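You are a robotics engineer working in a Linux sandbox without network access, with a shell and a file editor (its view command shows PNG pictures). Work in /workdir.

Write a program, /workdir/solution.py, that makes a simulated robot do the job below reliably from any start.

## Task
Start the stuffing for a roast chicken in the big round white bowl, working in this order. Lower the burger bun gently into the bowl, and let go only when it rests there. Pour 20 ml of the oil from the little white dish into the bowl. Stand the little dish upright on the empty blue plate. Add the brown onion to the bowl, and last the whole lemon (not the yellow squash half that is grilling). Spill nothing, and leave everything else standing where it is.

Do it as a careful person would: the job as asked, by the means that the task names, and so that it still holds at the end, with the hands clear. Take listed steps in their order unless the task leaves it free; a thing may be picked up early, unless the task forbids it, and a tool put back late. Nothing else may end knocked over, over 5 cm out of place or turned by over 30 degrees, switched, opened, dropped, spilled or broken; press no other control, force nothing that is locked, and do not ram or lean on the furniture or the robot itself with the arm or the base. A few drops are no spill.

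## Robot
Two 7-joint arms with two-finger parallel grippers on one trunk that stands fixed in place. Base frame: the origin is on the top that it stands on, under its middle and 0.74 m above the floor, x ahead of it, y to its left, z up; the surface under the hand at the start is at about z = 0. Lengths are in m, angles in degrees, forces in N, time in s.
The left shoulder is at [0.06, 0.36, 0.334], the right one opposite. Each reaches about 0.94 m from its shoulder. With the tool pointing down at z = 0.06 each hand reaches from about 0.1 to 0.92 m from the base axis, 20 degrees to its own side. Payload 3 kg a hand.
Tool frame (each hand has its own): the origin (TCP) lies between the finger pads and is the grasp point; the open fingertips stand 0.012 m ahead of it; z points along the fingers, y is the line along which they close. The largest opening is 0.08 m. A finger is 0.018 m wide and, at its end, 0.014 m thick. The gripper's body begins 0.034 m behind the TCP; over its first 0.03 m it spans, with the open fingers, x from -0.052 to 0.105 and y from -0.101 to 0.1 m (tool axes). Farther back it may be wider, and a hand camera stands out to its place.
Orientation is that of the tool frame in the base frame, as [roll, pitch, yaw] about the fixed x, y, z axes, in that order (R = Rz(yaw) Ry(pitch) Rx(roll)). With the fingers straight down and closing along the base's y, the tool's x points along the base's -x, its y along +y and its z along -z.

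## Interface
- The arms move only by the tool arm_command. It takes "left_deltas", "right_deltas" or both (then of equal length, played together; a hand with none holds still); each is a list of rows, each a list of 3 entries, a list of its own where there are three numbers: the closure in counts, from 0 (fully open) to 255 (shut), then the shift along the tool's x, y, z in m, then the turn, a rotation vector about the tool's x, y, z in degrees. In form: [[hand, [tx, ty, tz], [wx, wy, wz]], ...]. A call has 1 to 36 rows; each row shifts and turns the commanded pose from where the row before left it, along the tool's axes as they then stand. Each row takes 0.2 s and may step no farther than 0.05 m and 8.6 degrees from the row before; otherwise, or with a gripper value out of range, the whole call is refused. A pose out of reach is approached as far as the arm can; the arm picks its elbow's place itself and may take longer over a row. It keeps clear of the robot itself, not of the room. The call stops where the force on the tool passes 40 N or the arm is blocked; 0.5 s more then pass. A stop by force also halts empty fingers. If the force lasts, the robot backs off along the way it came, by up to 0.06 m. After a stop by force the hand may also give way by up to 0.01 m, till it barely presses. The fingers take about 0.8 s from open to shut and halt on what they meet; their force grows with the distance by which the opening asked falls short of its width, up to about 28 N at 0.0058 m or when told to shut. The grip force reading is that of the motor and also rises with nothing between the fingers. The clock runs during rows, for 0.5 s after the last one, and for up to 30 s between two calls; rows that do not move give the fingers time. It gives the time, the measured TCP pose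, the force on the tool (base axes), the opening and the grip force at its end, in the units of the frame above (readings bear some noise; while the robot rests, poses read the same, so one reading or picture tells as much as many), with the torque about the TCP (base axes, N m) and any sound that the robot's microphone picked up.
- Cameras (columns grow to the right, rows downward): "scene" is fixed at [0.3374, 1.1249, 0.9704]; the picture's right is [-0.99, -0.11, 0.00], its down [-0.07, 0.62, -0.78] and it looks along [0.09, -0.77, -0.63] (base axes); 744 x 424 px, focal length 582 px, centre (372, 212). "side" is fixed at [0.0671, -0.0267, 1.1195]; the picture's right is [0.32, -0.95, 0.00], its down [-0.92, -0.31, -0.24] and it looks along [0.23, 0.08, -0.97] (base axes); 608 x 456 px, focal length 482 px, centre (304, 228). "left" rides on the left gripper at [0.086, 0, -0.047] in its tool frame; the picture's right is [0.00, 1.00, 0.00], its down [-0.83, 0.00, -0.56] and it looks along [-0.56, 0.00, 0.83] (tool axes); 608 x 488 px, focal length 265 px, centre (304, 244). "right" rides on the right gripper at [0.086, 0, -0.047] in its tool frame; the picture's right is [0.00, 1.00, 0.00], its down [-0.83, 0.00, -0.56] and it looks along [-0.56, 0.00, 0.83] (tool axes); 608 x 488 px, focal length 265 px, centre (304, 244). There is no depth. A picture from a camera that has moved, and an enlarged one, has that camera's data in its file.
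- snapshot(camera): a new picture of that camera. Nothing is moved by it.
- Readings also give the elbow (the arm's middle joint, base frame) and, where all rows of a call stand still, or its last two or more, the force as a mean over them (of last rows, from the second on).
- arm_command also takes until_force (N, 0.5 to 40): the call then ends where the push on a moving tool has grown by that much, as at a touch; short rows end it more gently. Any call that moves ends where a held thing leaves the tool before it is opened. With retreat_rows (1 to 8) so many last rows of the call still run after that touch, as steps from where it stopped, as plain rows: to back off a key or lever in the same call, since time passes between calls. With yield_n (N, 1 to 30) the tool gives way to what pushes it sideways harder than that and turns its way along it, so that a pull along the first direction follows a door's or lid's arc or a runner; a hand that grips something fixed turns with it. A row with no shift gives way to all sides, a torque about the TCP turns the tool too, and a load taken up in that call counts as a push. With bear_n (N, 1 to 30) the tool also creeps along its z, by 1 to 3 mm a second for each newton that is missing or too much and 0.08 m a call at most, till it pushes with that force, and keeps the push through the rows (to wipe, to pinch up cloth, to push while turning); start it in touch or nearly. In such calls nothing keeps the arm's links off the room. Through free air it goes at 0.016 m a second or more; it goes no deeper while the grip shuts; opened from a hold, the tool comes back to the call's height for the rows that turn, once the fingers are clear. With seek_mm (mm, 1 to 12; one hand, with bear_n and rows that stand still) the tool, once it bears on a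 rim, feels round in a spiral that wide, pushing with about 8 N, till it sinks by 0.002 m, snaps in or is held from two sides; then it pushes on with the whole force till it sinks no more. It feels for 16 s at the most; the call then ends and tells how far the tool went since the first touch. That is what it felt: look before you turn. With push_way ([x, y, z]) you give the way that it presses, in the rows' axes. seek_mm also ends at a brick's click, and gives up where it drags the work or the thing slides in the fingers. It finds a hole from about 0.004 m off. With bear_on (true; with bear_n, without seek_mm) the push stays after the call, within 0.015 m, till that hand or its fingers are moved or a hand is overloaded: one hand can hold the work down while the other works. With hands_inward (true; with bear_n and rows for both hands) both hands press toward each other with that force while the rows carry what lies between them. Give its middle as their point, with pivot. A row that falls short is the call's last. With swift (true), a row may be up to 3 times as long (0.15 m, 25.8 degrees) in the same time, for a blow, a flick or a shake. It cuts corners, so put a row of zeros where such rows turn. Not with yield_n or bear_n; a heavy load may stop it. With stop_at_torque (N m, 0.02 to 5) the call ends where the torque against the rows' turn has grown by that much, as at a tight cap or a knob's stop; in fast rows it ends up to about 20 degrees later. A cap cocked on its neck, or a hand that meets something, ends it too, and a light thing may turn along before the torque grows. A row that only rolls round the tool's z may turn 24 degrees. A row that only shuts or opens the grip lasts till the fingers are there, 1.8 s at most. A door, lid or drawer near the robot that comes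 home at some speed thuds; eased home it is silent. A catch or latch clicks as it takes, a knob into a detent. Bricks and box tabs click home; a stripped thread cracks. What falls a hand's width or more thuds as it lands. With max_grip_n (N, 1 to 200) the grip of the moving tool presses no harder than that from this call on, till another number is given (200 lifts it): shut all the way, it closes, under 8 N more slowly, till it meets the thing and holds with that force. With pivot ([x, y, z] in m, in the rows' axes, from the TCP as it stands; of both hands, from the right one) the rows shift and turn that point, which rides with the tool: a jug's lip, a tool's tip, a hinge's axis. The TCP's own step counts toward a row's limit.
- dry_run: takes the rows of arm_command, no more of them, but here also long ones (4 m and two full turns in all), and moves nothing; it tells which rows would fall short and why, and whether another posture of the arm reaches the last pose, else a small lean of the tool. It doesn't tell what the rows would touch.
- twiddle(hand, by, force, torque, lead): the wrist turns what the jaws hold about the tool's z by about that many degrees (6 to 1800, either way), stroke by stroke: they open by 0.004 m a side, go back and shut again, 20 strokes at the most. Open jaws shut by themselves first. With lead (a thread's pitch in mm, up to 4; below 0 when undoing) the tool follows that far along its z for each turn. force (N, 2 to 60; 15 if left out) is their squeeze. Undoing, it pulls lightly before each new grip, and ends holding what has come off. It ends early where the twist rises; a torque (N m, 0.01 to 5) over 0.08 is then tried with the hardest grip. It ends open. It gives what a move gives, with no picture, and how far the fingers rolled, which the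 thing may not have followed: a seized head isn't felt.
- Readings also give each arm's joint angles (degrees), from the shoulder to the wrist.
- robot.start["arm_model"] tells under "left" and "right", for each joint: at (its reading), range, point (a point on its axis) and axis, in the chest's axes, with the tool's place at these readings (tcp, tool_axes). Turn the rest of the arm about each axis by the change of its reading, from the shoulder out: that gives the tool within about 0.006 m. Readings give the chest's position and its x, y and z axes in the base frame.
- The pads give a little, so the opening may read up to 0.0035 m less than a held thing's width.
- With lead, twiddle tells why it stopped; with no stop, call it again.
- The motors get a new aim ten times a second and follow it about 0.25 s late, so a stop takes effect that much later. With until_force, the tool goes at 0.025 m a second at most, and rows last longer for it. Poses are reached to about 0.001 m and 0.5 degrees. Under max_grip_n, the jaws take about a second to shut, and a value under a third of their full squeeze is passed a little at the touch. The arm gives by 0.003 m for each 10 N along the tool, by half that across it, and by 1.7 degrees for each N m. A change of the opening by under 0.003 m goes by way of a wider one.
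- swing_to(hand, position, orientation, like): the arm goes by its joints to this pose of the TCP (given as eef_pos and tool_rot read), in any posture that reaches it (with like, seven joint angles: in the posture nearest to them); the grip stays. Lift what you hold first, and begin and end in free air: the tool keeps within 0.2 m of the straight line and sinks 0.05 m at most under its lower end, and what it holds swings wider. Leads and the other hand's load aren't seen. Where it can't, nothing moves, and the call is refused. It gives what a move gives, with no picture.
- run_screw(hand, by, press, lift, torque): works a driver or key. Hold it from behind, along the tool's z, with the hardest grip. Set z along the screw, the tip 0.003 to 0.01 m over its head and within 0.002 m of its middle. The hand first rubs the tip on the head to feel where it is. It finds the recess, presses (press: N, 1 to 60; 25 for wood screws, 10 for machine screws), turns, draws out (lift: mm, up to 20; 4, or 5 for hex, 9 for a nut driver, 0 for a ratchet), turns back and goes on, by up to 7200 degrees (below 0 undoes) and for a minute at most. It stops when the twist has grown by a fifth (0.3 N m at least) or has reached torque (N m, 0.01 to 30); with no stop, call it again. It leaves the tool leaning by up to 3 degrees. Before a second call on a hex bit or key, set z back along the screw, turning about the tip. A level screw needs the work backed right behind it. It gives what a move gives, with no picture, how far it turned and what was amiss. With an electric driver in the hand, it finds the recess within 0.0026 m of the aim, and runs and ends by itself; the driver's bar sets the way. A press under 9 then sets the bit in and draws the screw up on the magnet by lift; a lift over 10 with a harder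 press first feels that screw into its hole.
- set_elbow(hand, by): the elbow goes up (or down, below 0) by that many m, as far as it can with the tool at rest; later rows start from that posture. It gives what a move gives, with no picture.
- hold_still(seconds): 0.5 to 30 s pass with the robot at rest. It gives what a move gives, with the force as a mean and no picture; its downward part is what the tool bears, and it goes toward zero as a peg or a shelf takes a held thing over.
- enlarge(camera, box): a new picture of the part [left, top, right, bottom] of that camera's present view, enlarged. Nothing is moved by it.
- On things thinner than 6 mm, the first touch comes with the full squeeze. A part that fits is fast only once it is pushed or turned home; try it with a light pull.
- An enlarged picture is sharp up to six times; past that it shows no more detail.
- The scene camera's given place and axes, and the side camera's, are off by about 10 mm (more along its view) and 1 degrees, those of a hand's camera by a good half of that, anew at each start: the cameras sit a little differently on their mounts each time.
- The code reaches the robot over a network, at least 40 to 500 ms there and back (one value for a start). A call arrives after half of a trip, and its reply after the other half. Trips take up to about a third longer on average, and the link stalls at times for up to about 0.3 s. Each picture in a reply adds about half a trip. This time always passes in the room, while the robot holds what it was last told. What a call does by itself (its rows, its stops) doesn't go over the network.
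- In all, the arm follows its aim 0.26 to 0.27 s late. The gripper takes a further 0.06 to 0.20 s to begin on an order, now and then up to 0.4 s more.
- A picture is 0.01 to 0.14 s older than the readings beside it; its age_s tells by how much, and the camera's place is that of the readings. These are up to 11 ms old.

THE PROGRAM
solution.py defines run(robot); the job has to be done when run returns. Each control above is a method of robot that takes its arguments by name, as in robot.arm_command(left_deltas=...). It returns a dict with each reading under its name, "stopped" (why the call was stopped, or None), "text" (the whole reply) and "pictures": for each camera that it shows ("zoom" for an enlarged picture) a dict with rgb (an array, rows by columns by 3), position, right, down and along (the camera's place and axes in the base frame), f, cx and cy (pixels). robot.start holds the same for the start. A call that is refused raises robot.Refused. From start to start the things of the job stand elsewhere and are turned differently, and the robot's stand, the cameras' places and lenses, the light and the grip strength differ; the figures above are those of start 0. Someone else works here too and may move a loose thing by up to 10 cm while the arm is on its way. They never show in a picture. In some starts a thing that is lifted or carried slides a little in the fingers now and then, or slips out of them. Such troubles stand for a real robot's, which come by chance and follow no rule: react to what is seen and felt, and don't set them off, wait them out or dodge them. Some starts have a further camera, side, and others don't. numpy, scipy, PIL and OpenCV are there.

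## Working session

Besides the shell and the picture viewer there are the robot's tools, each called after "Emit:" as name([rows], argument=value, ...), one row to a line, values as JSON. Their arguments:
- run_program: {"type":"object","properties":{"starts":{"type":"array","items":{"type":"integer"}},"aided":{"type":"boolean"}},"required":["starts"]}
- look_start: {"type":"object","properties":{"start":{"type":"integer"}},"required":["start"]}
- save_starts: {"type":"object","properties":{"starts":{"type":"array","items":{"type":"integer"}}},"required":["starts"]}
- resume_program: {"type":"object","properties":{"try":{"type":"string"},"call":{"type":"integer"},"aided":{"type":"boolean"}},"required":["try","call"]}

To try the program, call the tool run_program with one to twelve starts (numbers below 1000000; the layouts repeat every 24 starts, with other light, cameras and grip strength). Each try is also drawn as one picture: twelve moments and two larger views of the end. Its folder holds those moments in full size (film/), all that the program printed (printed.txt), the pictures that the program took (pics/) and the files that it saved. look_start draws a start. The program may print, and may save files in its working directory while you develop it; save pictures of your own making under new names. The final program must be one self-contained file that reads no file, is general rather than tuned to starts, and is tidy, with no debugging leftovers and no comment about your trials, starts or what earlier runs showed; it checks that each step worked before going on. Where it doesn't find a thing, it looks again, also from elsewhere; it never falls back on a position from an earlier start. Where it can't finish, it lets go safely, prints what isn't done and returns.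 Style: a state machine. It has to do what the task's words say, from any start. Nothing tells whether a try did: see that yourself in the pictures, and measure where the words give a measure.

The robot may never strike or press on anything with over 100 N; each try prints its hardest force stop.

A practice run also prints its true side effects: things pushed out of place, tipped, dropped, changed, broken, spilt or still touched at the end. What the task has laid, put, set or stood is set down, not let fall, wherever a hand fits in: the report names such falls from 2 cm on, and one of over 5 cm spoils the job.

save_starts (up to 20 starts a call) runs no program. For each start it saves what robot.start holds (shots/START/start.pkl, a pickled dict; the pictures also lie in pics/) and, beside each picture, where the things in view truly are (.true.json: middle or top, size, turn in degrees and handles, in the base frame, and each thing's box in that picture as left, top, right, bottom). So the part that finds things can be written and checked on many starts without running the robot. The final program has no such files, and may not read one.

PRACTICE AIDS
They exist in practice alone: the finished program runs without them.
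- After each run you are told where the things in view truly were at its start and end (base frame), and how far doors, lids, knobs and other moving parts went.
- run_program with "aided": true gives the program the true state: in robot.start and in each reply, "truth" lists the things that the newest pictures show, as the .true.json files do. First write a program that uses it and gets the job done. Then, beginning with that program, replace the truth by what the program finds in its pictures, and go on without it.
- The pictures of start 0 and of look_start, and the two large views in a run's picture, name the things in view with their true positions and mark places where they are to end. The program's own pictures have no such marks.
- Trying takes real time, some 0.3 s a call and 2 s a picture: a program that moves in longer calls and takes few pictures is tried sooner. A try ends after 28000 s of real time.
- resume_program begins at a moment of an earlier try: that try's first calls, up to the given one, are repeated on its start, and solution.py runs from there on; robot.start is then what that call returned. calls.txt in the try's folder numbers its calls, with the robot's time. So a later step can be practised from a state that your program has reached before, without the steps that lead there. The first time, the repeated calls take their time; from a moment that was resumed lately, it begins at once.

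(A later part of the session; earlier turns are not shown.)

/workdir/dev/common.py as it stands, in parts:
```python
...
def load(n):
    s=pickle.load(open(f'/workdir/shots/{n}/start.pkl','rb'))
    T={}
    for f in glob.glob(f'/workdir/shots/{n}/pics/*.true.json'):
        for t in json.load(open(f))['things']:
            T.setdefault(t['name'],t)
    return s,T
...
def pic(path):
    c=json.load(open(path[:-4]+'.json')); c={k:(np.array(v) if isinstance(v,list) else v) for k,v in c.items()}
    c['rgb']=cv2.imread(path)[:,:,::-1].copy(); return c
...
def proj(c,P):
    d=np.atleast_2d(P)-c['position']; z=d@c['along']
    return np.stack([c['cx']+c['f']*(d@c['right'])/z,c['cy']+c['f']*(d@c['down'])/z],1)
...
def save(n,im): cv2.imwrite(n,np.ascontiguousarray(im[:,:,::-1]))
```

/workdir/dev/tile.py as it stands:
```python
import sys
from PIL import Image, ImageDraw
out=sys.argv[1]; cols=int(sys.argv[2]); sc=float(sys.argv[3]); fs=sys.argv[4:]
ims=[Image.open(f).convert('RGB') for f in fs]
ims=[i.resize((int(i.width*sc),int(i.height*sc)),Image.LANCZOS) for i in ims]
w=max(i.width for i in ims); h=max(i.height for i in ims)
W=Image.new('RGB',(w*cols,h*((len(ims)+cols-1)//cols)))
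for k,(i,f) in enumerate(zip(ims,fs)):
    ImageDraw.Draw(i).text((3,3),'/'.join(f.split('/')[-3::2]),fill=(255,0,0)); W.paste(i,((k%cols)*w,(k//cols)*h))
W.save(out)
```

Emit:
run_program(starts=[25,26,28,31,32,33,36,37,40,41], aided=true)

```text
start 25: the program ran to its end; ended at 10 s after 12 calls; force stops 0; side effects: none; picture: runs/013_start25/film.png
truly, at the start (base frame, m): burger bun middle [0.37, 0.178, 0.138]; white vegetable bowl middle [0.572, -0.127, 0.033], turned -1.0 degrees; white oil dish middle [0.254, -0.199, 0.015], turned -41.0 degrees; blue meat plate middle [0.63, 0.16, 0.013], turned -90.0 degrees; onion middle [0.329, 0.43, 0.039], turned -18.0 degrees; lemon middle [0.255, 0.077, 0.029]; yellow squash half middle [0.537, 0.43, 0.209], turned -90.0 degrees; thick chicken breast middle [0.608, 0.535, 0.216]; drink can middle [0.37, 0.18, 0.058], turned -90.0 degrees; cast iron grate middle [0.615, 0.632, 0.193], turned -85.0 degrees; chicken strip middle [0.598, 0.658, 0.206]; barbecue sauce bottle flip lid middle [0.43, -0.49, 0.2], turned to -0.0 degrees (shut 0.0, open 150.0); gas grill middle [0.615, 0.632, 0.103], turned -85.0 degrees; salt shaker middle [0.63, -0.39, 0.044], turned -90.0 degrees
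truly, at the end (base frame, m): burger bun middle [0.37, 0.178, 0.138]; white vegetable bowl middle [0.572, -0.127, 0.033], turned -1.0 degrees; white oil dish middle [0.254, -0.199, 0.015], turned -41.0 degrees; blue meat plate middle [0.63, 0.16, 0.013], turned -90.0 degrees; onion middle [0.329, 0.43, 0.039], turned -18.0 degrees; lemon middle [0.255, 0.077, 0.029]; yellow squash half middle [0.537, 0.43, 0.209], turned -90.0 degrees; thick chicken breast middle [0.608, 0.535, 0.216]; cast iron grate middle [0.615, 0.632, 0.193], turned -85.0 degrees; chicken strip middle [0.598, 0.658, 0.206]
truly, parts that move: barbecue sauce bottle flip lid turns from 0 (shut) to 150 (open) degrees: -0 at the start, -0 to -0 on the way, -0 at the end; dial turns from 0 (shut) to 355 (open) degrees: 0 at the start, 0 to 0 on the way, 0 at the end

start 26: the program ran to its end; ended at 11 s after 12 calls; force stops 0; side effects: none; picture: runs/013_start26/film.png
truly, at the start (base frame, m): burger bun middle [0.32, 0.128, 0.138]; white vegetable bowl middle [0.626, -0.164, 0.033], turned 178.0 degrees; white oil dish middle [0.222, -0.315, 0.015], turned -29.0 degrees; blue meat plate middle [0.58, 0.11, 0.013], turned -90.0 degrees; onion middle [0.268, 0.339, 0.039], turned -70.0 degrees; lemon middle [0.401, -0.211, 0.029]; lid middle [0.65, -0.53, 0.282], turned -70.0 degrees; yellow squash half middle [0.487, 0.38, 0.209], turned -90.0 degrees; pepper mill middle [0.67, -0.45, 0.09], turned -90.0 degrees; salt shaker middle [0.58, -0.44, 0.044], turned -90.0 degrees; olive oil bottle middle [0.65, -0.53, 0.144], turned -70.0 degrees; drink can middle [0.32, 0.13, 0.058], turned -90.0 degrees; thick chicken breast middle [0.558, 0.485, 0.216];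 dial middle [0.5, -0.53, 0.048], turned to 0.0 degrees (shut 0.0, open 355.0); kitchen timer middle [0.5, -0.53, 0.017], turned -90.0 degrees; barbecue sauce bottle middle [0.38, -0.54, 0.098], turned -10.0 degrees
truly, at the end (base frame, m): burger bun middle [0.32, 0.128, 0.138]; white vegetable bowl middle [0.626, -0.164, 0.033], turned 178.0 degrees; white oil dish middle [0.222, -0.315, 0.015], turned -29.0 degrees; blue meat plate middle [0.58, 0.11, 0.013], turned -90.0 degrees; onion middle [0.268, 0.339, 0.039], turned -70.0 degrees; lemon middle [0.401, -0.211, 0.029]; yellow squash half middle [0.487, 0.38, 0.209], turned -90.0 degrees; thick chicken breast middle [0.558, 0.485, 0.216]; chicken strip middle [0.549, 0.608, 0.206]; cast iron grate middle [0.565, 0.582, 0.193], turned -85.0 degrees; flat chicken breast middle [0.566, 0.691, 0.21]; gas grill middle [0.565, 0.582, 0.103], turned -85.0 degrees; courgette piece middle [0.483, 0.761, 0.21], turned -96.0 degrees
truly, parts that move: dial turns from 0 (shut) to 355 (open) degrees: 0 at the start, 0 to 0 on the way, 0 at the end; barbecue sauce bottle flip lid turns from 0 (shut) to 150 (open) degrees: -0 at the start, -0 to -0 on the way, -0 at the end

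start 28: the program ran to its end; ended at 13 s after 12 calls; force stops 0; side effects: none; picture: runs/013_start28/film.png
truly, at the start (base frame, m): burger bun middle [0.37, 0.128, 0.138]; white vegetable bowl middle [0.651, -0.263, 0.033], turned 103.0 degrees; white oil dish middle [0.459, -0.219, 0.015], turned 176.0 degrees; blue meat plate middle [0.63, 0.11, 0.013], turned -90.0 degrees; onion middle [0.27, 0.253, 0.039], turned 36.0 degrees; lemon middle [0.426, -0.073, 0.029]; barbecue sauce bottle flip lid middle [0.43, -0.54, 0.2], turned to -0.0 degrees (shut 0.0, open 150.0); lid middle [0.7, -0.53, 0.282], turned -70.0 degrees; yellow squash half middle [0.537, 0.38, 0.209], turned -90.0 degrees; barbecue sauce bottle middle [0.43, -0.54, 0.098], turned -10.0 degrees; salt shaker middle [0.63, -0.44, 0.044], turned -90.0 degrees; olive oil bottle middle [0.7, -0.53, 0.144], turned -70.0 degrees; dial middle [0.55, -0.53, 0.048], turned to 0.0 degrees (shut 0.0, open 355.0); pepper mill middle [0.72, -0.45, 0.09], turned -90.0 degrees; kitchen timer middle [0.55, -0.53, 0.017], turned -90.0 degrees; thick chicken breast middle [0.608, 0.485, 0.216]
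truly, at the end (base frame, m): burger bun middle [0.37, 0.128, 0.138]; white vegetable bowl middle [0.651, -0.263, 0.033], turned 103.0 degrees; white oil dish middle [0.459, -0.219, 0.015], turned 176.0 degrees; blue meat plate middle [0.63, 0.11, 0.013], turned -90.0 degrees; onion middle [0.27, 0.253, 0.039], turned 36.0 degrees; lemon middle [0.426, -0.073, 0.029]; yellow squash half middle [0.537, 0.38, 0.209], turned -90.0 degrees; thick chicken breast middle [0.608, 0.485, 0.216]; chicken strip middle [0.598, 0.608, 0.206]; cast iron grate middle [0.615, 0.582, 0.193], turned -85.0 degrees; flat chicken breast middle [0.616, 0.691, 0.21]; gas grill middle [0.615, 0.582, 0.103], turned -85.0 degrees
truly, parts that move: barbecue sauce bottle flip lid turns from 0 (shut) to 150 (open) degrees: -0 at the start, -0 to -0 on the way, -0 at the end; dial turns from 0 (shut) to 355 (open) degrees: 0 at the start, 0 to 0 on the way, 0 at the end

start 31: the program ran to its end; ended at 16 s after 12 calls; force stops 0; side effects: none; picture: runs/013_start31/film.png
truly, at the start (base frame, m): burger bun middle [0.32, 0.178, 0.138]; white vegetable bowl middle [0.634, -0.153, 0.033], turned 171.0 degrees; white oil dish middle [0.435, -0.361, 0.015], turned -7.0 degrees; blue meat plate middle [0.58, 0.16, 0.013], turned -90.0 degrees; onion middle [0.23, 0.369, 0.039], turned 123.0 degrees; lemon middle [0.417, -0.069, 0.029]; yellow squash half middle [0.487, 0.43, 0.209], turned -90.0 degrees; barbecue sauce bottle flip lid middle [0.38, -0.49, 0.2], turned to -0.0 degrees (shut 0.0, open 150.0); thick chicken breast middle [0.558, 0.535, 0.216]; lid middle [0.65, -0.48, 0.282], turned -70.0 degrees; salt shaker middle [0.58, -0.39, 0.044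], turned -90.0 degrees; barbecue sauce bottle middle [0.38, -0.49, 0.098], turned -10.0 degrees; pepper mill middle [0.67, -0.4, 0.09], turned -90.0 degrees; dial middle [0.5, -0.48, 0.048], turned to 0.0 degrees (shut 0.0, open 355.0); olive oil bottle middle [0.65, -0.48, 0.144], turned -70.0 degrees; kitchen timer middle [0.5, -0.48, 0.017], turned -90.0 degrees
truly, at the end (base frame, m): burger bun middle [0.32, 0.178, 0.138]; white vegetable bowl middle [0.634, -0.153, 0.033], turned 171.0 degrees; white oil dish middle [0.435, -0.361, 0.015], turned -7.0 degrees; blue meat plate middle [0.58, 0.16, 0.013], turned -90.0 degrees; onion middle [0.23, 0.369, 0.039], turned 123.0 degrees; lemon middle [0.417, -0.069, 0.029]; yellow squash half middle [0.487, 0.43, 0.209], turned -90.0 degrees; thick chicken breast middle [0.558, 0.535, 0.216]; cast iron grate middle [0.565, 0.632, 0.193], turned -85.0 degrees; chicken strip middle [0.548, 0.658, 0.206]; flat chicken breast middle [0.566, 0.741, 0.21]
truly, parts that move: barbecue sauce bottle flip lid turns from 0 (shut) to 150 (open) degrees: -0 at the start, -0 to -0 on the way, -0 at the end; dial turns from 0 (shut) to 355 (open) degrees: 0 at the start, 0 to 0 on the way, 0 at the end

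start 32: the program ran to its end; ended at 14 s after 12 calls; force stops 0; side effects: none; picture: runs/013_start32/film.png
truly, at the start (base frame, m): burger bun middle [0.32, 0.128, 0.138]; white vegetable bowl middle [0.622, -0.178, 0.033], turned -20.0 degrees; white oil dish middle [0.28, -0.414, 0.015], turned 81.0 degrees; blue meat plate middle [0.58, 0.11, 0.013], turned -90.0 degrees; onion middle [0.261, 0.407, 0.039], turned 17.0 degrees; lemon middle [0.337, -0.171, 0.029]; yellow squash half middle [0.487, 0.38, 0.209], turned -90.0 degrees; lid middle [0.65, -0.53, 0.282], turned -70.0 degrees; thick chicken breast middle [0.558, 0.485, 0.216]; pepper mill middle [0.67, -0.45, 0.09], turned -90.0 degrees; olive oil bottle middle [0.65, -0.53, 0.144], turned -70.0 degrees; salt shaker middle [0.58, -0.44, 0.044], turned -90.0 degrees; barbecue sauce bottle flip lid middle [0.38, -0.54, 0.2], turned to -0.0 degrees (shut 0.0, open 150.0); drink can middle [0.32, 0.13, 0.058], turned -90.0 degrees; dial middle [0.5, -0.53, 0.048], turned to 0.0 degrees (shut 0.0, open 355.0); cast iron grate middle [0.565, 0.582, 0.193], turned -85.0 degrees
truly, at the end (base frame, m): burger bun middle [0.32, 0.128, 0.138]; white vegetable bowl middle [0.622, -0.178, 0.033], turned -20.0 degrees; white oil dish middle [0.28, -0.414, 0.015], turned 81.0 degrees; blue meat plate middle [0.58, 0.11, 0.013], turned -90.0 degrees; onion middle [0.261, 0.407, 0.039], turned 17.0 degrees; lemon middle [0.337, -0.171, 0.029]; yellow squash half middle [0.487, 0.38, 0.209], turned -90.0 degrees; thick chicken breast middle [0.558, 0.485, 0.216]; chicken strip middle [0.548, 0.608, 0.206]; cast iron grate middle [0.565, 0.582, 0.193], turned -85.0 degrees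; flat chicken breast middle [0.566, 0.691, 0.21]; gas grill middle [0.565, 0.582, 0.103], turned -85.0 degrees; courgette piece middle [0.483, 0.761, 0.21], turned -96.0 degrees
truly, parts that move: barbecue sauce bottle flip lid turns from 0 (shut) to 150 (open) degrees: -0 at the start, -0 to -0 on the way, -0 at the end; dial turns from 0 (shut) to 355 (open) degrees: 0 at the start, 0 to 0 on the way, 0 at the end

start 33: the program ran to its end; ended at 11 s after 12 calls; force stops 0; side effects: none; picture: runs/013_start33/film.png
truly, at the start (base frame, m): burger bun middle [0.37, 0.228, 0.138]; white vegetable bowl middle [0.667, -0.127, 0.033], turned 77.0 degrees; white oil dish middle [0.453, -0.092, 0.015], turned 133.0 degrees; blue meat plate middle [0.63, 0.21, 0.013], turned -90.0 degrees; onion middle [0.316, 0.357, 0.039], turned -98.0 degrees; lemon middle [0.258, 0.105, 0.029]; yellow squash half middle [0.537, 0.48, 0.209], turned -90.0 degrees; thick chicken breast middle [0.608, 0.585, 0.216]; lid middle [0.7, -0.43, 0.282], turned -70.0 degrees; drink can middle [0.37, 0.23, 0.058], turned -90.0 degrees; cast iron grate middle [0.615, 0.682, 0.193], turned -85.0 degrees; chicken strip middle [0.598, 0.708, 0.206]; short tongs middle [0.868, 0.304, 0.019], turned 175.0 degrees; gas grill middle [0.615, 0.682, 0.103], turned -85.0 degrees; pepper mill middle [0.72, -0.35, 0.09], turned -90.0 degrees; salt shaker middle [0.63, -0.34, 0.044], turned -90.0 degrees
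truly, at the end (base frame, m): burger bun middle [0.37, 0.228, 0.138]; white vegetable bowl middle [0.667, -0.127, 0.033], turned 77.0 degrees; white oil dish middle [0.453, -0.092, 0.015], turned 133.0 degrees; blue meat plate middle [0.63, 0.21, 0.013], turned -90.0 degrees; onion middle [0.316, 0.357, 0.039], turned -98.0 degrees; lemon middle [0.258, 0.105, 0.029]; yellow squash half middle [0.537, 0.48, 0.209], turned -90.0 degrees; thick chicken breast middle [0.608, 0.585, 0.216]; cast iron grate middle [0.615, 0.682, 0.193], turned -85.0 degrees; chicken strip middle [0.598, 0.708, 0.206]; drink can middle [0.37, 0.23, 0.058], turned -90.0 degrees
truly, parts that move: barbecue sauce bottle flip lid turns from 0 (shut) to 150 (open) degrees: -0 at the start, -0 to -0 on the way, -0 at the end; dial turns from 0 (shut) to 355 (open) degrees: 0 at the start, 0 to 0 on the way, 0 at the end

start 36: the program ran to its end; ended at 12 s after 12 calls; force stops 0; side effects: none; picture: runs/013_start36/film.png
truly, at the start (base frame, m): burger bun middle [0.32, 0.128, 0.138]; white vegetable bowl middle [0.564, -0.176, 0.033], turned -170.0 degrees; white oil dish middle [0.328, -0.335, 0.015], turned -82.0 degrees; blue meat plate middle [0.58, 0.11, 0.013], turned -90.0 degrees; onion middle [0.283, 0.24, 0.039], turned 53.0 degrees; lemon middle [0.294, -0.201, 0.029]; lid middle [0.65, -0.53, 0.282], turned -70.0 degrees; yellow squash half middle [0.487, 0.38, 0.209], turned -90.0 degrees; pepper mill middle [0.67, -0.45, 0.09], turned -90.0 degrees; olive oil bottle middle [0.65, -0.53, 0.144], turned -70.0 degrees; drink can middle [0.32, 0.13, 0.058], turned -90.0 degrees; salt shaker middle [0.58, -0.44, 0.044], turned -90.0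 degrees; barbecue sauce bottle flip lid middle [0.38, -0.54, 0.2], turned to -0.0 degrees (shut 0.0, open 150.0); thick chicken breast middle [0.558, 0.485, 0.216]; dial middle [0.5, -0.53, 0.048], turned to 0.0 degrees (shut 0.0, open 355.0)
truly, at the end (base frame, m): burger bun middle [0.32, 0.128, 0.138]; white vegetable bowl middle [0.564, -0.176, 0.033], turned -170.0 degrees; white oil dish middle [0.328, -0.335, 0.015], turned -82.0 degrees; blue meat plate middle [0.58, 0.11, 0.013], turned -90.0 degrees; onion middle [0.283, 0.24, 0.039], turned 53.0 degrees; lemon middle [0.294, -0.201, 0.029]; yellow squash half middle [0.487, 0.38, 0.209], turned -90.0 degrees; thick chicken breast middle [0.558, 0.485, 0.216]; chicken strip middle [0.548, 0.608, 0.206]; cast iron grate middle [0.565, 0.582, 0.193], turned -85.0 degrees; flat chicken breast middle [0.566, 0.691, 0.21]; gas grill middle [0.565, 0.582, 0.103], turned -85.0 degrees; courgette piece middle [0.483, 0.761, 0.21], turned -96.0 degrees
truly, parts that move: barbecue sauce bottle flip lid turns from 0 (shut) to 150 (open) degrees: -0 at the start, -0 to -0 on the way, -0 at the end; dial turns from 0 (shut) to 355 (open) degrees: 0 at the start, 0 to 0 on the way, 0 at the end

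start 37: the program ran to its end; ended at 15 s after 12 calls; force stops 0; side effects: none; picture: runs/013_start37/film.png
truly, at the start (base frame, m): burger bun middle [0.32, 0.128, 0.138]; white vegetable bowl middle [0.635, -0.192, 0.033], turned 18.0 degrees; white oil dish middle [0.207, -0.305, 0.015], turned 88.0 degrees; blue meat plate middle [0.58, 0.11, 0.013], turned -90.0 degrees; onion middle [0.171, 0.228, 0.039], turned -25.0 degrees; lemon middle [0.384, -0.221, 0.029]; lid middle [0.65, -0.53, 0.282], turned -70.0 degrees; yellow squash half middle [0.487, 0.38, 0.209], turned -90.0 degrees; barbecue sauce bottle flip lid middle [0.38, -0.54, 0.2], turned to -0.0 degrees (shut 0.0, open 150.0); salt shaker middle [0.58, -0.44, 0.044], turned -90.0 degrees; pepper mill middle [0.67, -0.45, 0.09], turned -90.0 degrees; olive oil bottle middle [0.65, -0.53, 0.144], turned -70.0 degrees; thick chicken breast middle [0.558, 0.485, 0.216]; dial middle [0.5, -0.53, 0.048], turned to 0.0 degrees (shut 0.0, open 355.0); barbecue sauce bottle middle [0.38, -0.54, 0.098], turned -10.0 degrees; kitchen timer middle [0.5, -0.53, 0.017], turned -90.0 degrees
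truly, at the end (base frame, m): burger bun middle [0.32, 0.128, 0.138]; white vegetable bowl middle [0.635, -0.192, 0.033], turned 18.0 degrees; white oil dish middle [0.207, -0.305, 0.015], turned 88.0 degrees; blue meat plate middle [0.58, 0.11, 0.013], turned -90.0 degrees; onion middle [0.171, 0.228, 0.039], turned -25.0 degrees; lemon middle [0.384, -0.221, 0.029]; yellow squash half middle [0.487, 0.38, 0.209], turned -90.0 degrees; thick chicken breast middle [0.558, 0.485, 0.216]; chicken strip middle [0.548, 0.608, 0.206]; cast iron grate middle [0.565, 0.582, 0.193], turned -85.0 degrees; flat chicken breast middle [0.566, 0.691, 0.21]; gas grill middle [0.565, 0.582, 0.103], turned -85.0 degrees; courgette piece middle [0.483, 0.761, 0.21], turned -96.0 degrees
truly, parts that move: barbecue sauce bottle flip lid turns from 0 (shut) to 150 (open) degrees: -0 at the start, -0 to -0 on the way, -0 at the end; dial turns from 0 (shut) to 355 (open) degrees: 0 at the start, 0 to 0 on the way, 0 at the end

start 40: the program ran to its end; ended at 15 s after 12 calls; force stops 0; side effects: none; picture: runs/013_start40/film.png
truly, at the start (base frame, m): burger bun middle [0.32, 0.178, 0.138]; white vegetable bowl middle [0.583, -0.121, 0.033], turned -174.0 degrees; white oil dish middle [0.366, -0.08, 0.015], turned 149.0 degrees; blue meat plate middle [0.58, 0.16, 0.013], turned -90.0 degrees; onion middle [0.196, 0.228, 0.039], turned 159.0 degrees; lemon middle [0.394, -0.21, 0.029]; yellow squash half middle [0.487, 0.43, 0.209], turned -90.0 degrees; thick chicken breast middle [0.558, 0.535, 0.216]; pepper mill middle [0.67, -0.4, 0.09], turned -90.0 degrees; salt shaker middle [0.58, -0.39, 0.044], turned -90.0 degrees; olive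 oil bottle middle [0.65, -0.48, 0.144], turned -70.0 degrees; cast iron grate middle [0.565, 0.632, 0.193], turned -85.0 degrees; chicken strip middle [0.548, 0.658, 0.206]; short tongs middle [0.818, 0.254, 0.019], turned 175.0 degrees; drink can middle [0.32, 0.18, 0.058], turned -90.0 degrees; dial middle [0.5, -0.48, 0.048], turned to 0.0 degrees (shut 0.0, open 355.0)
truly, at the end (base frame, m): burger bun middle [0.32, 0.178, 0.138]; white vegetable bowl middle [0.583, -0.121, 0.033], turned -174.0 degrees; white oil dish middle [0.366, -0.08, 0.015], turned 149.0 degrees; blue meat plate middle [0.58, 0.16, 0.013], turned -90.0 degrees; onion middle [0.196, 0.228, 0.039], turned 159.0 degrees; lemon middle [0.394, -0.21, 0.029]; yellow squash half middle [0.487, 0.43, 0.209], turned -90.0 degrees; thick chicken breast middle [0.558, 0.535, 0.216]; cast iron grate middle [0.565, 0.632, 0.193], turned -85.0 degrees; chicken strip middle [0.548, 0.658, 0.206]; flat chicken breast middle [0.566, 0.741, 0.21]
truly, parts that move: dial turns from 0 (shut) to 355 (open) degrees: 0 at the start, 0 to 0 on the way, 0 at the end; barbecue sauce bottle flip lid turns from 0 (shut) to 150 (open) degrees: -0 at the start, -0 to -0 on the way, -0 at the end

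start 41: the program ran to its end; ended at 15 s after 12 calls; force stops 0; side effects: none; picture: runs/013_start41/film.png
truly, at the start (base frame, m): burger bun middle [0.37, 0.028, 0.138]; white vegetable bowl middle [0.606, -0.328, 0.033], turned -82.0 degrees; white oil dish middle [0.34, -0.501, 0.015], turned 114.0 degrees; blue meat plate middle [0.63, 0.01, 0.013], turned -90.0 degrees; onion middle [0.227, 0.299, 0.039], turned -115.0 degrees; lemon middle [0.365, -0.278, 0.029]; barbecue sauce bottle flip lid middle [0.43, -0.64, 0.2], turned to -0.0 degrees (shut 0.0, open 150.0); yellow squash half middle [0.537, 0.28, 0.209], turned -90.0 degrees; lid middle [0.7, -0.63, 0.282], turned -70.0 degrees; barbecue sauce bottle middle [0.43, -0.64, 0.098], turned -10.0 degrees; drink can middle [0.37, 0.03, 0.058], turned -90.0 degrees; dial middle [0.55, -0.63, 0.048], turned to 0.0 degrees (shut 0.0, open 355.0); thick chicken breast middle [0.608, 0.385, 0.216]; salt shaker middle [0.63, -0.54, 0.044], turned -90.0 degrees; olive oil bottle middle [0.7, -0.63, 0.144], turned -70.0 degrees; kitchen timer middle [0.55, -0.63, 0.017], turned -90.0 degrees
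truly, at the end (base frame, m): burger bun middle [0.37, 0.028, 0.138]; white vegetable bowl middle [0.606, -0.328, 0.033], turned -82.0 degrees; white oil dish middle [0.34, -0.501, 0.015], turned 114.0 degrees; blue meat plate middle [0.63, 0.01, 0.013], turned -90.0 degrees; onion middle [0.227, 0.299, 0.039], turned -115.0 degrees; lemon middle [0.365, -0.278, 0.029]; yellow squash half middle [0.537, 0.28, 0.209], turned -90.0 degrees; thick chicken breast middle [0.608, 0.385, 0.216]; chicken strip middle [0.599, 0.508, 0.206]; cast iron grate middle [0.615, 0.482, 0.193], turned -85.0 degrees; flat chicken breast middle [0.616, 0.591, 0.21]; courgette piece middle [0.533, 0.661, 0.21], turned -96.0 degrees; courgette piece middle [0.589, 0.669, 0.212], turned -82.0 degrees; gas grill middle [0.615, 0.482, 0.103], turned -85.0 degrees; drink can middle [0.37, 0.03, 0.058], turned -90.0 degrees; courgette piece middle [0.658, 0.689, 0.21], turned -88.0 degrees
truly, parts that move: barbecue sauce bottle flip lid turns from 0 (shut) to 150 (open) degrees: -0 at the start, -0 to -0 on the way, -0 at the end; dial turns from 0 (shut) to 355 (open) degrees: 0 at the start, 0 to 0 on the way, 0 at the end
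```

```bash
cd /workdir
cat >> dev/common.py <<'E'
def runpics(d,cam=None):
    fs=sorted(f for f in glob.glob(d+'/pics/*.png') if not os.path.basename(f).startswith('000_') and (cam is None or f.endswith(cam+'.png')))
    out=[]
    for f in fs:
        c=pic(f); c['file']=f; c['cam']=f[:-4].split('_')[-1]; out.append(c)
    return out
def tile(ims,cols,scale=1):
    ims=[cv2.resize(np.ascontiguousarray(i if i.ndim==3 else np.dstack([i]*3)).astype(np.uint8),None,fx=scale,fy=scale,interpolation=cv2.INTER_AREA if scale<1 else cv2.INTER_CUBIC) for i in ims]
    h=max(i.shape[0] for i in ims); w=max(i.shape[1] for i in ims)
    out=np.zeros(((len(ims)+cols-1)//cols*h,cols*w,3),np.uint8)
    for k,i in enumerate(ims): out[k//cols*h:k//cols*h+i.shape[0],k%cols*w:k%cols*w+i.shape[1]]=i
    return out
E
python3 - <<'E'
import sys; sys.path.insert(0,'dev')
from common import *
ims=[]
for d in sorted(glob.glob('runs/013_*'))[:6]:
    for h in ('left','right'):
        P=runpics(d,h)
        m=np.max([p['rgb'] for p in P],0)
        ims.append(m[290:450,100:510])
save('dev/v.png',tile(ims,3,1.4))
E
```

```text
(no output)
```

View /workdir/dev/v.png

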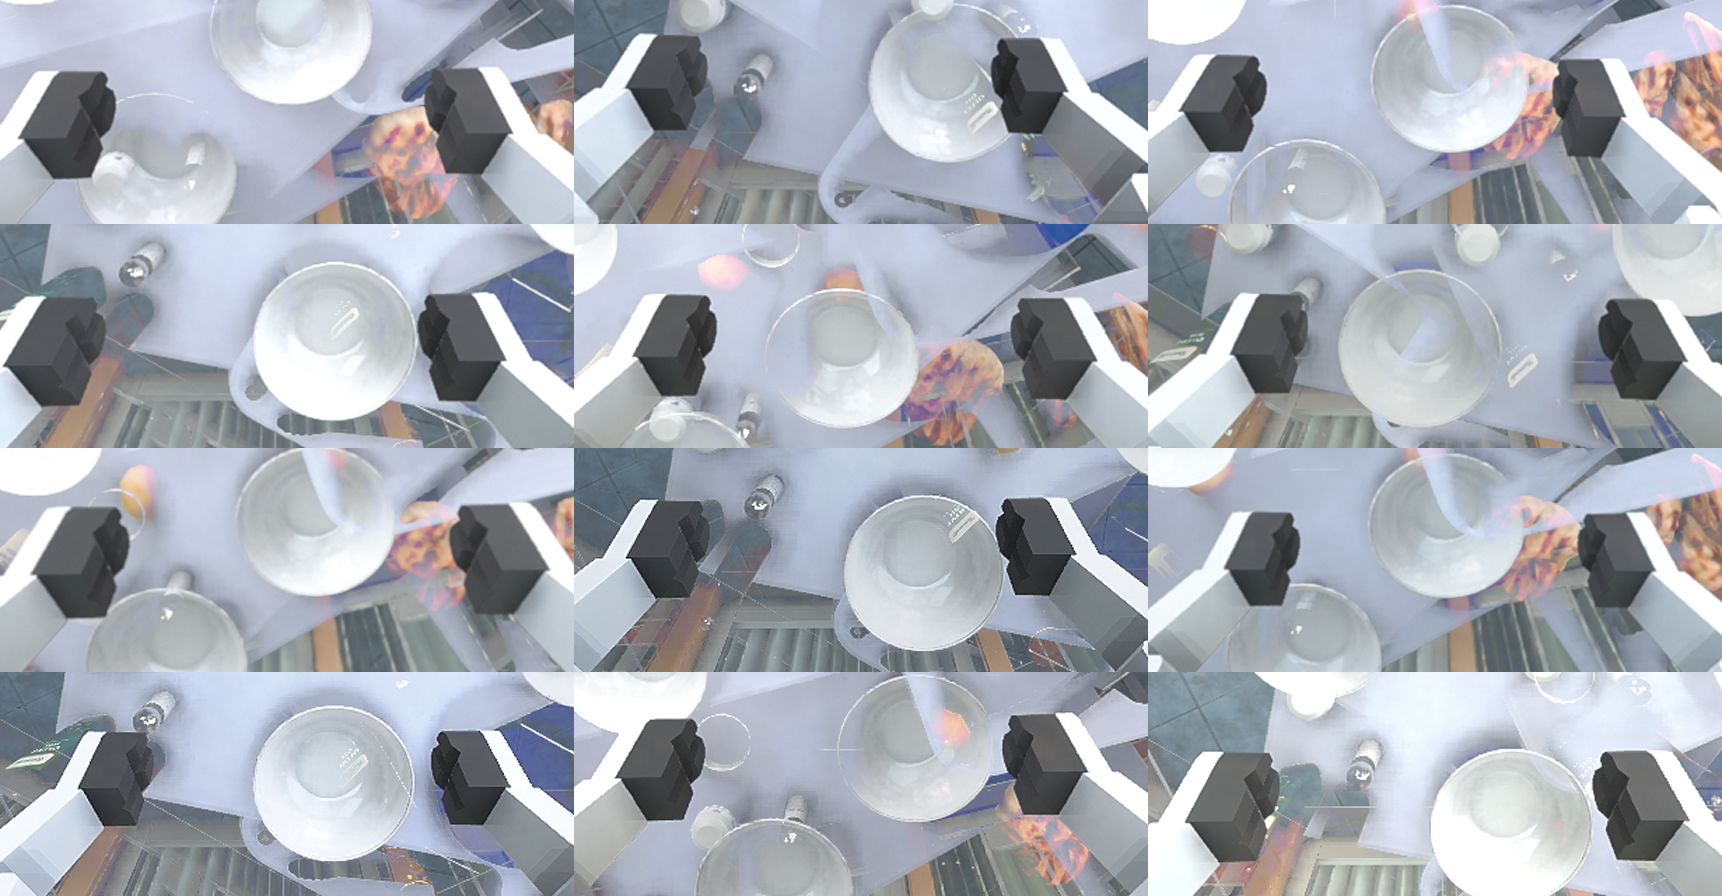

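```bash
cd /workdir && cat > dev/t2.py <<'E'
import sys; sys.path.insert(0,'dev')
from common import *
import collections
S=collections.defaultdict(list)
def white(rgb):
    p=rgb[::4,::4].reshape(-1,3).astype(float); v=p.max(1); s=1-p.min(1)/(v+1)
    ok=(s<0.3)&(v>0.6*np.percentile(v,90))
    return np.median(p[ok],0)
W=[]
for d in sorted(glob.glob('runs/01[23]_*')):
    n=int(d.split('start')[1]); s,T=load(n%24)
    for c in runpics(d):
        w=white(c['rgb']); W.append(w)
        im=(c['rgb']/w*0.6).astype(np.float32)
        hsv=cv2.cvtColor(cv2.GaussianBlur(im,(0,0),1),cv2.COLOR_RGB2HSV)
        for name,r in [('burger bun',.03),('onion',.018),('lemon',.015),('blue meat plate',.08),('white oil dish',.012),('white vegetable bowl',.06),('pepper mill',.01),('yellow squash half',.01)]:
            if name not in T: continue
            P=np.array(T[name]['centre']); z=(P-c['position'])@c['along']
            if z<.1: continue
            u=proj(c,P)[0]; R=r*c['f']/z
            if not(R<u[0]<608-R and R<u[1]<310-R): continue
            m=np.zeros((488,608),np.uint8); cv2.circle(m,(int(u[0]),int(u[1])),int(R),1,-1)
            S[name].append(np.median(hsv[m>0],0))
print(np.percentile(W,[0,5,50,95,100],axis=0), np.percentile(np.array(W)/np.array(W)[:,1:2],[0,5,50,95,100],axis=0).round(2))
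for k,v in S.items():
    v=np.array(v); print(k,len(v)); print(np.percentile(v,[2,10,50,90,98],axis=0).T.round(2))
E
python3 dev/t2.py
```

```text
[[151.   154.   162.  ]
 [168.5  174.   180.5 ]
 [191.5  198.   213.5 ]
 [219.25 226.25 240.  ]
 [228.   229.   247.  ]] [[0.91 1.   1.01]
 [0.92 1.   1.02]
 [0.97 1.   1.08]
 [1.   1.   1.11]
 [1.01 1.   1.12]]
burger bun 59
[[24.55 24.94 25.66 26.34 26.75]
 [ 0.57  0.59  0.61  0.63  0.64]
 [ 0.48  0.49  0.54  0.56  0.57]]
lemon 74
[[44.25 46.15 47.25 51.22 52.3 ]
 [ 0.61  0.69  0.76  0.82  0.84]
 [ 0.59  0.62  0.7   0.77  0.79]]
blue meat plate 32
[[215.12 215.57 216.39 216.78 217.15]
 [  0.53   0.61   0.66   0.71   0.73]
 [  0.34   0.4    0.42   0.43   0.44]]
white vegetable bowl 46
[[4.543e+01 5.052e+01 5.662e+01 6.821e+01 9.810e+01]
 [3.000e-02 5.000e-02 6.000e-02 7.000e-02 7.000e-02]
 [5.900e-01 6.200e-01 6.400e-01 6.900e-01 7.100e-01]]
yellow squash half 33
[[44.82 45.13 46.17 49.12 53.47]
 [ 0.68  0.71  0.78  0.87  0.89]
 [ 0.58  0.61  0.69  0.76  0.79]]
pepper mill 20
[[18.65 20.72 23.79 24.48 24.75]
 [ 0.23  0.28  0.39  0.48  0.49]
 [ 0.27  0.28  0.32  0.38  0.41]]
onion 47
[[25.3  26.61 27.39 28.43 29.  ]
 [ 0.59  0.62  0.67  0.69  0.7 ]
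 [ 0.36  0.38  0.42  0.53  0.6 ]]
white oil dish 55
[[51.24 51.45 52.14 52.85 53.65]
 [ 0.3   0.31  0.36  0.39  0.41]
 [ 0.41  0.42  0.45  0.51  0.55]]
```

```bash
cd /workdir && ls runs/008_start9/pics runs/007_start10/pics | grep png | tr '\n' ' '; python3 dev/tile.py dev/v.png 4 0.7 $(ls runs/008_start9/pics/*_right.png runs/007_start10/pics/*_right.png | grep -v 000_ | head -12)
```

```text
000_left.png 000_right.png 000_scene.png 000_side.png 006_left.png 010_left.png 014_left.png 015_zoom.png 022_left.png 026_left.png 031_left.png 035_left.png 036_zoom.png 043_left.png 047_left.png 052_left.png 056_left.png 057_zoom.png 063_left.png 000_left.png 000_right.png 000_scene.png 000_side.png 005_right.png 006_zoom.png 010_right.png 011_zoom.png 019_right.png 020_zoom.png 024_right.png 
```

View /workdir/dev/v.png

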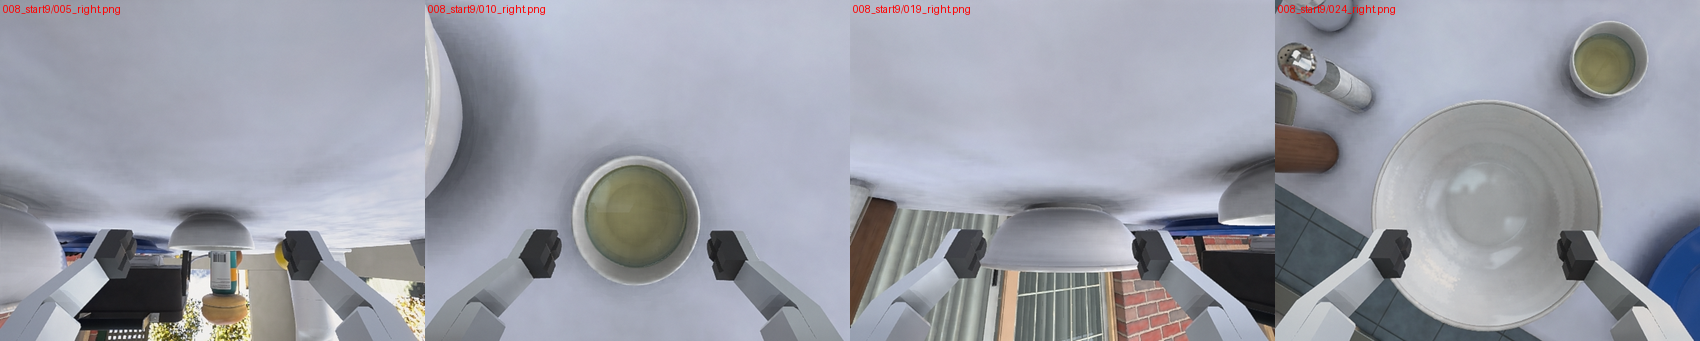

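```bash
cd /workdir && ls runs/009_start9/pics runs/010_start9/pics runs/006_start10/pics runs/005_start10/pics| grep -v json | tr '\n' ' '; python3 dev/tile.py dev/v.png 4 0.7 $(ls runs/009_start9/pics/*_right.png runs/006_start10/pics/*_right.png| grep -v 000_ | head -12)
```

```text
runs/005_start10/pics: 000_left.png 000_right.png 000_scene.png 000_side.png 007_right.png 010_right.png 012_right.png 018_right.png 024_right.png 026_zoom.png 029_right.png 030_zoom.png 032_right.png 033_zoom.png 036_right.png 037_zoom.png 039_right.png  runs/006_start10/pics: 008_right.png 011_right.png 015_right.png 018_right.png 020_right.png 022_right.png 026_right.png 029_right.png 031_right.png 033_right.png 037_right.png 040_right.png 042_right.png 044_right.png 048_right.png 051_right.png 053_right.png 055_right.png 058_right.png 061_right.png  runs/009_start9/pics: 000_left.png 000_right.png 000_scene.png 000_side.png 005_right.png 007_right.png 010_right.png 012_right.png 014_right.png 017_right.png 020_right.png 035_right.png 044_right.png 047_right.png 056_right.png 059_right.png 068_right.png 071_right.png 079_right.png 082_right.png 089_right.png 092_right.png 099_right.png 102_right.png 109_right.png  runs/010_start9/pics: 022_right.png 025_right.png 027_right.png 030_right.png 032_right.png 036_right.png 
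```

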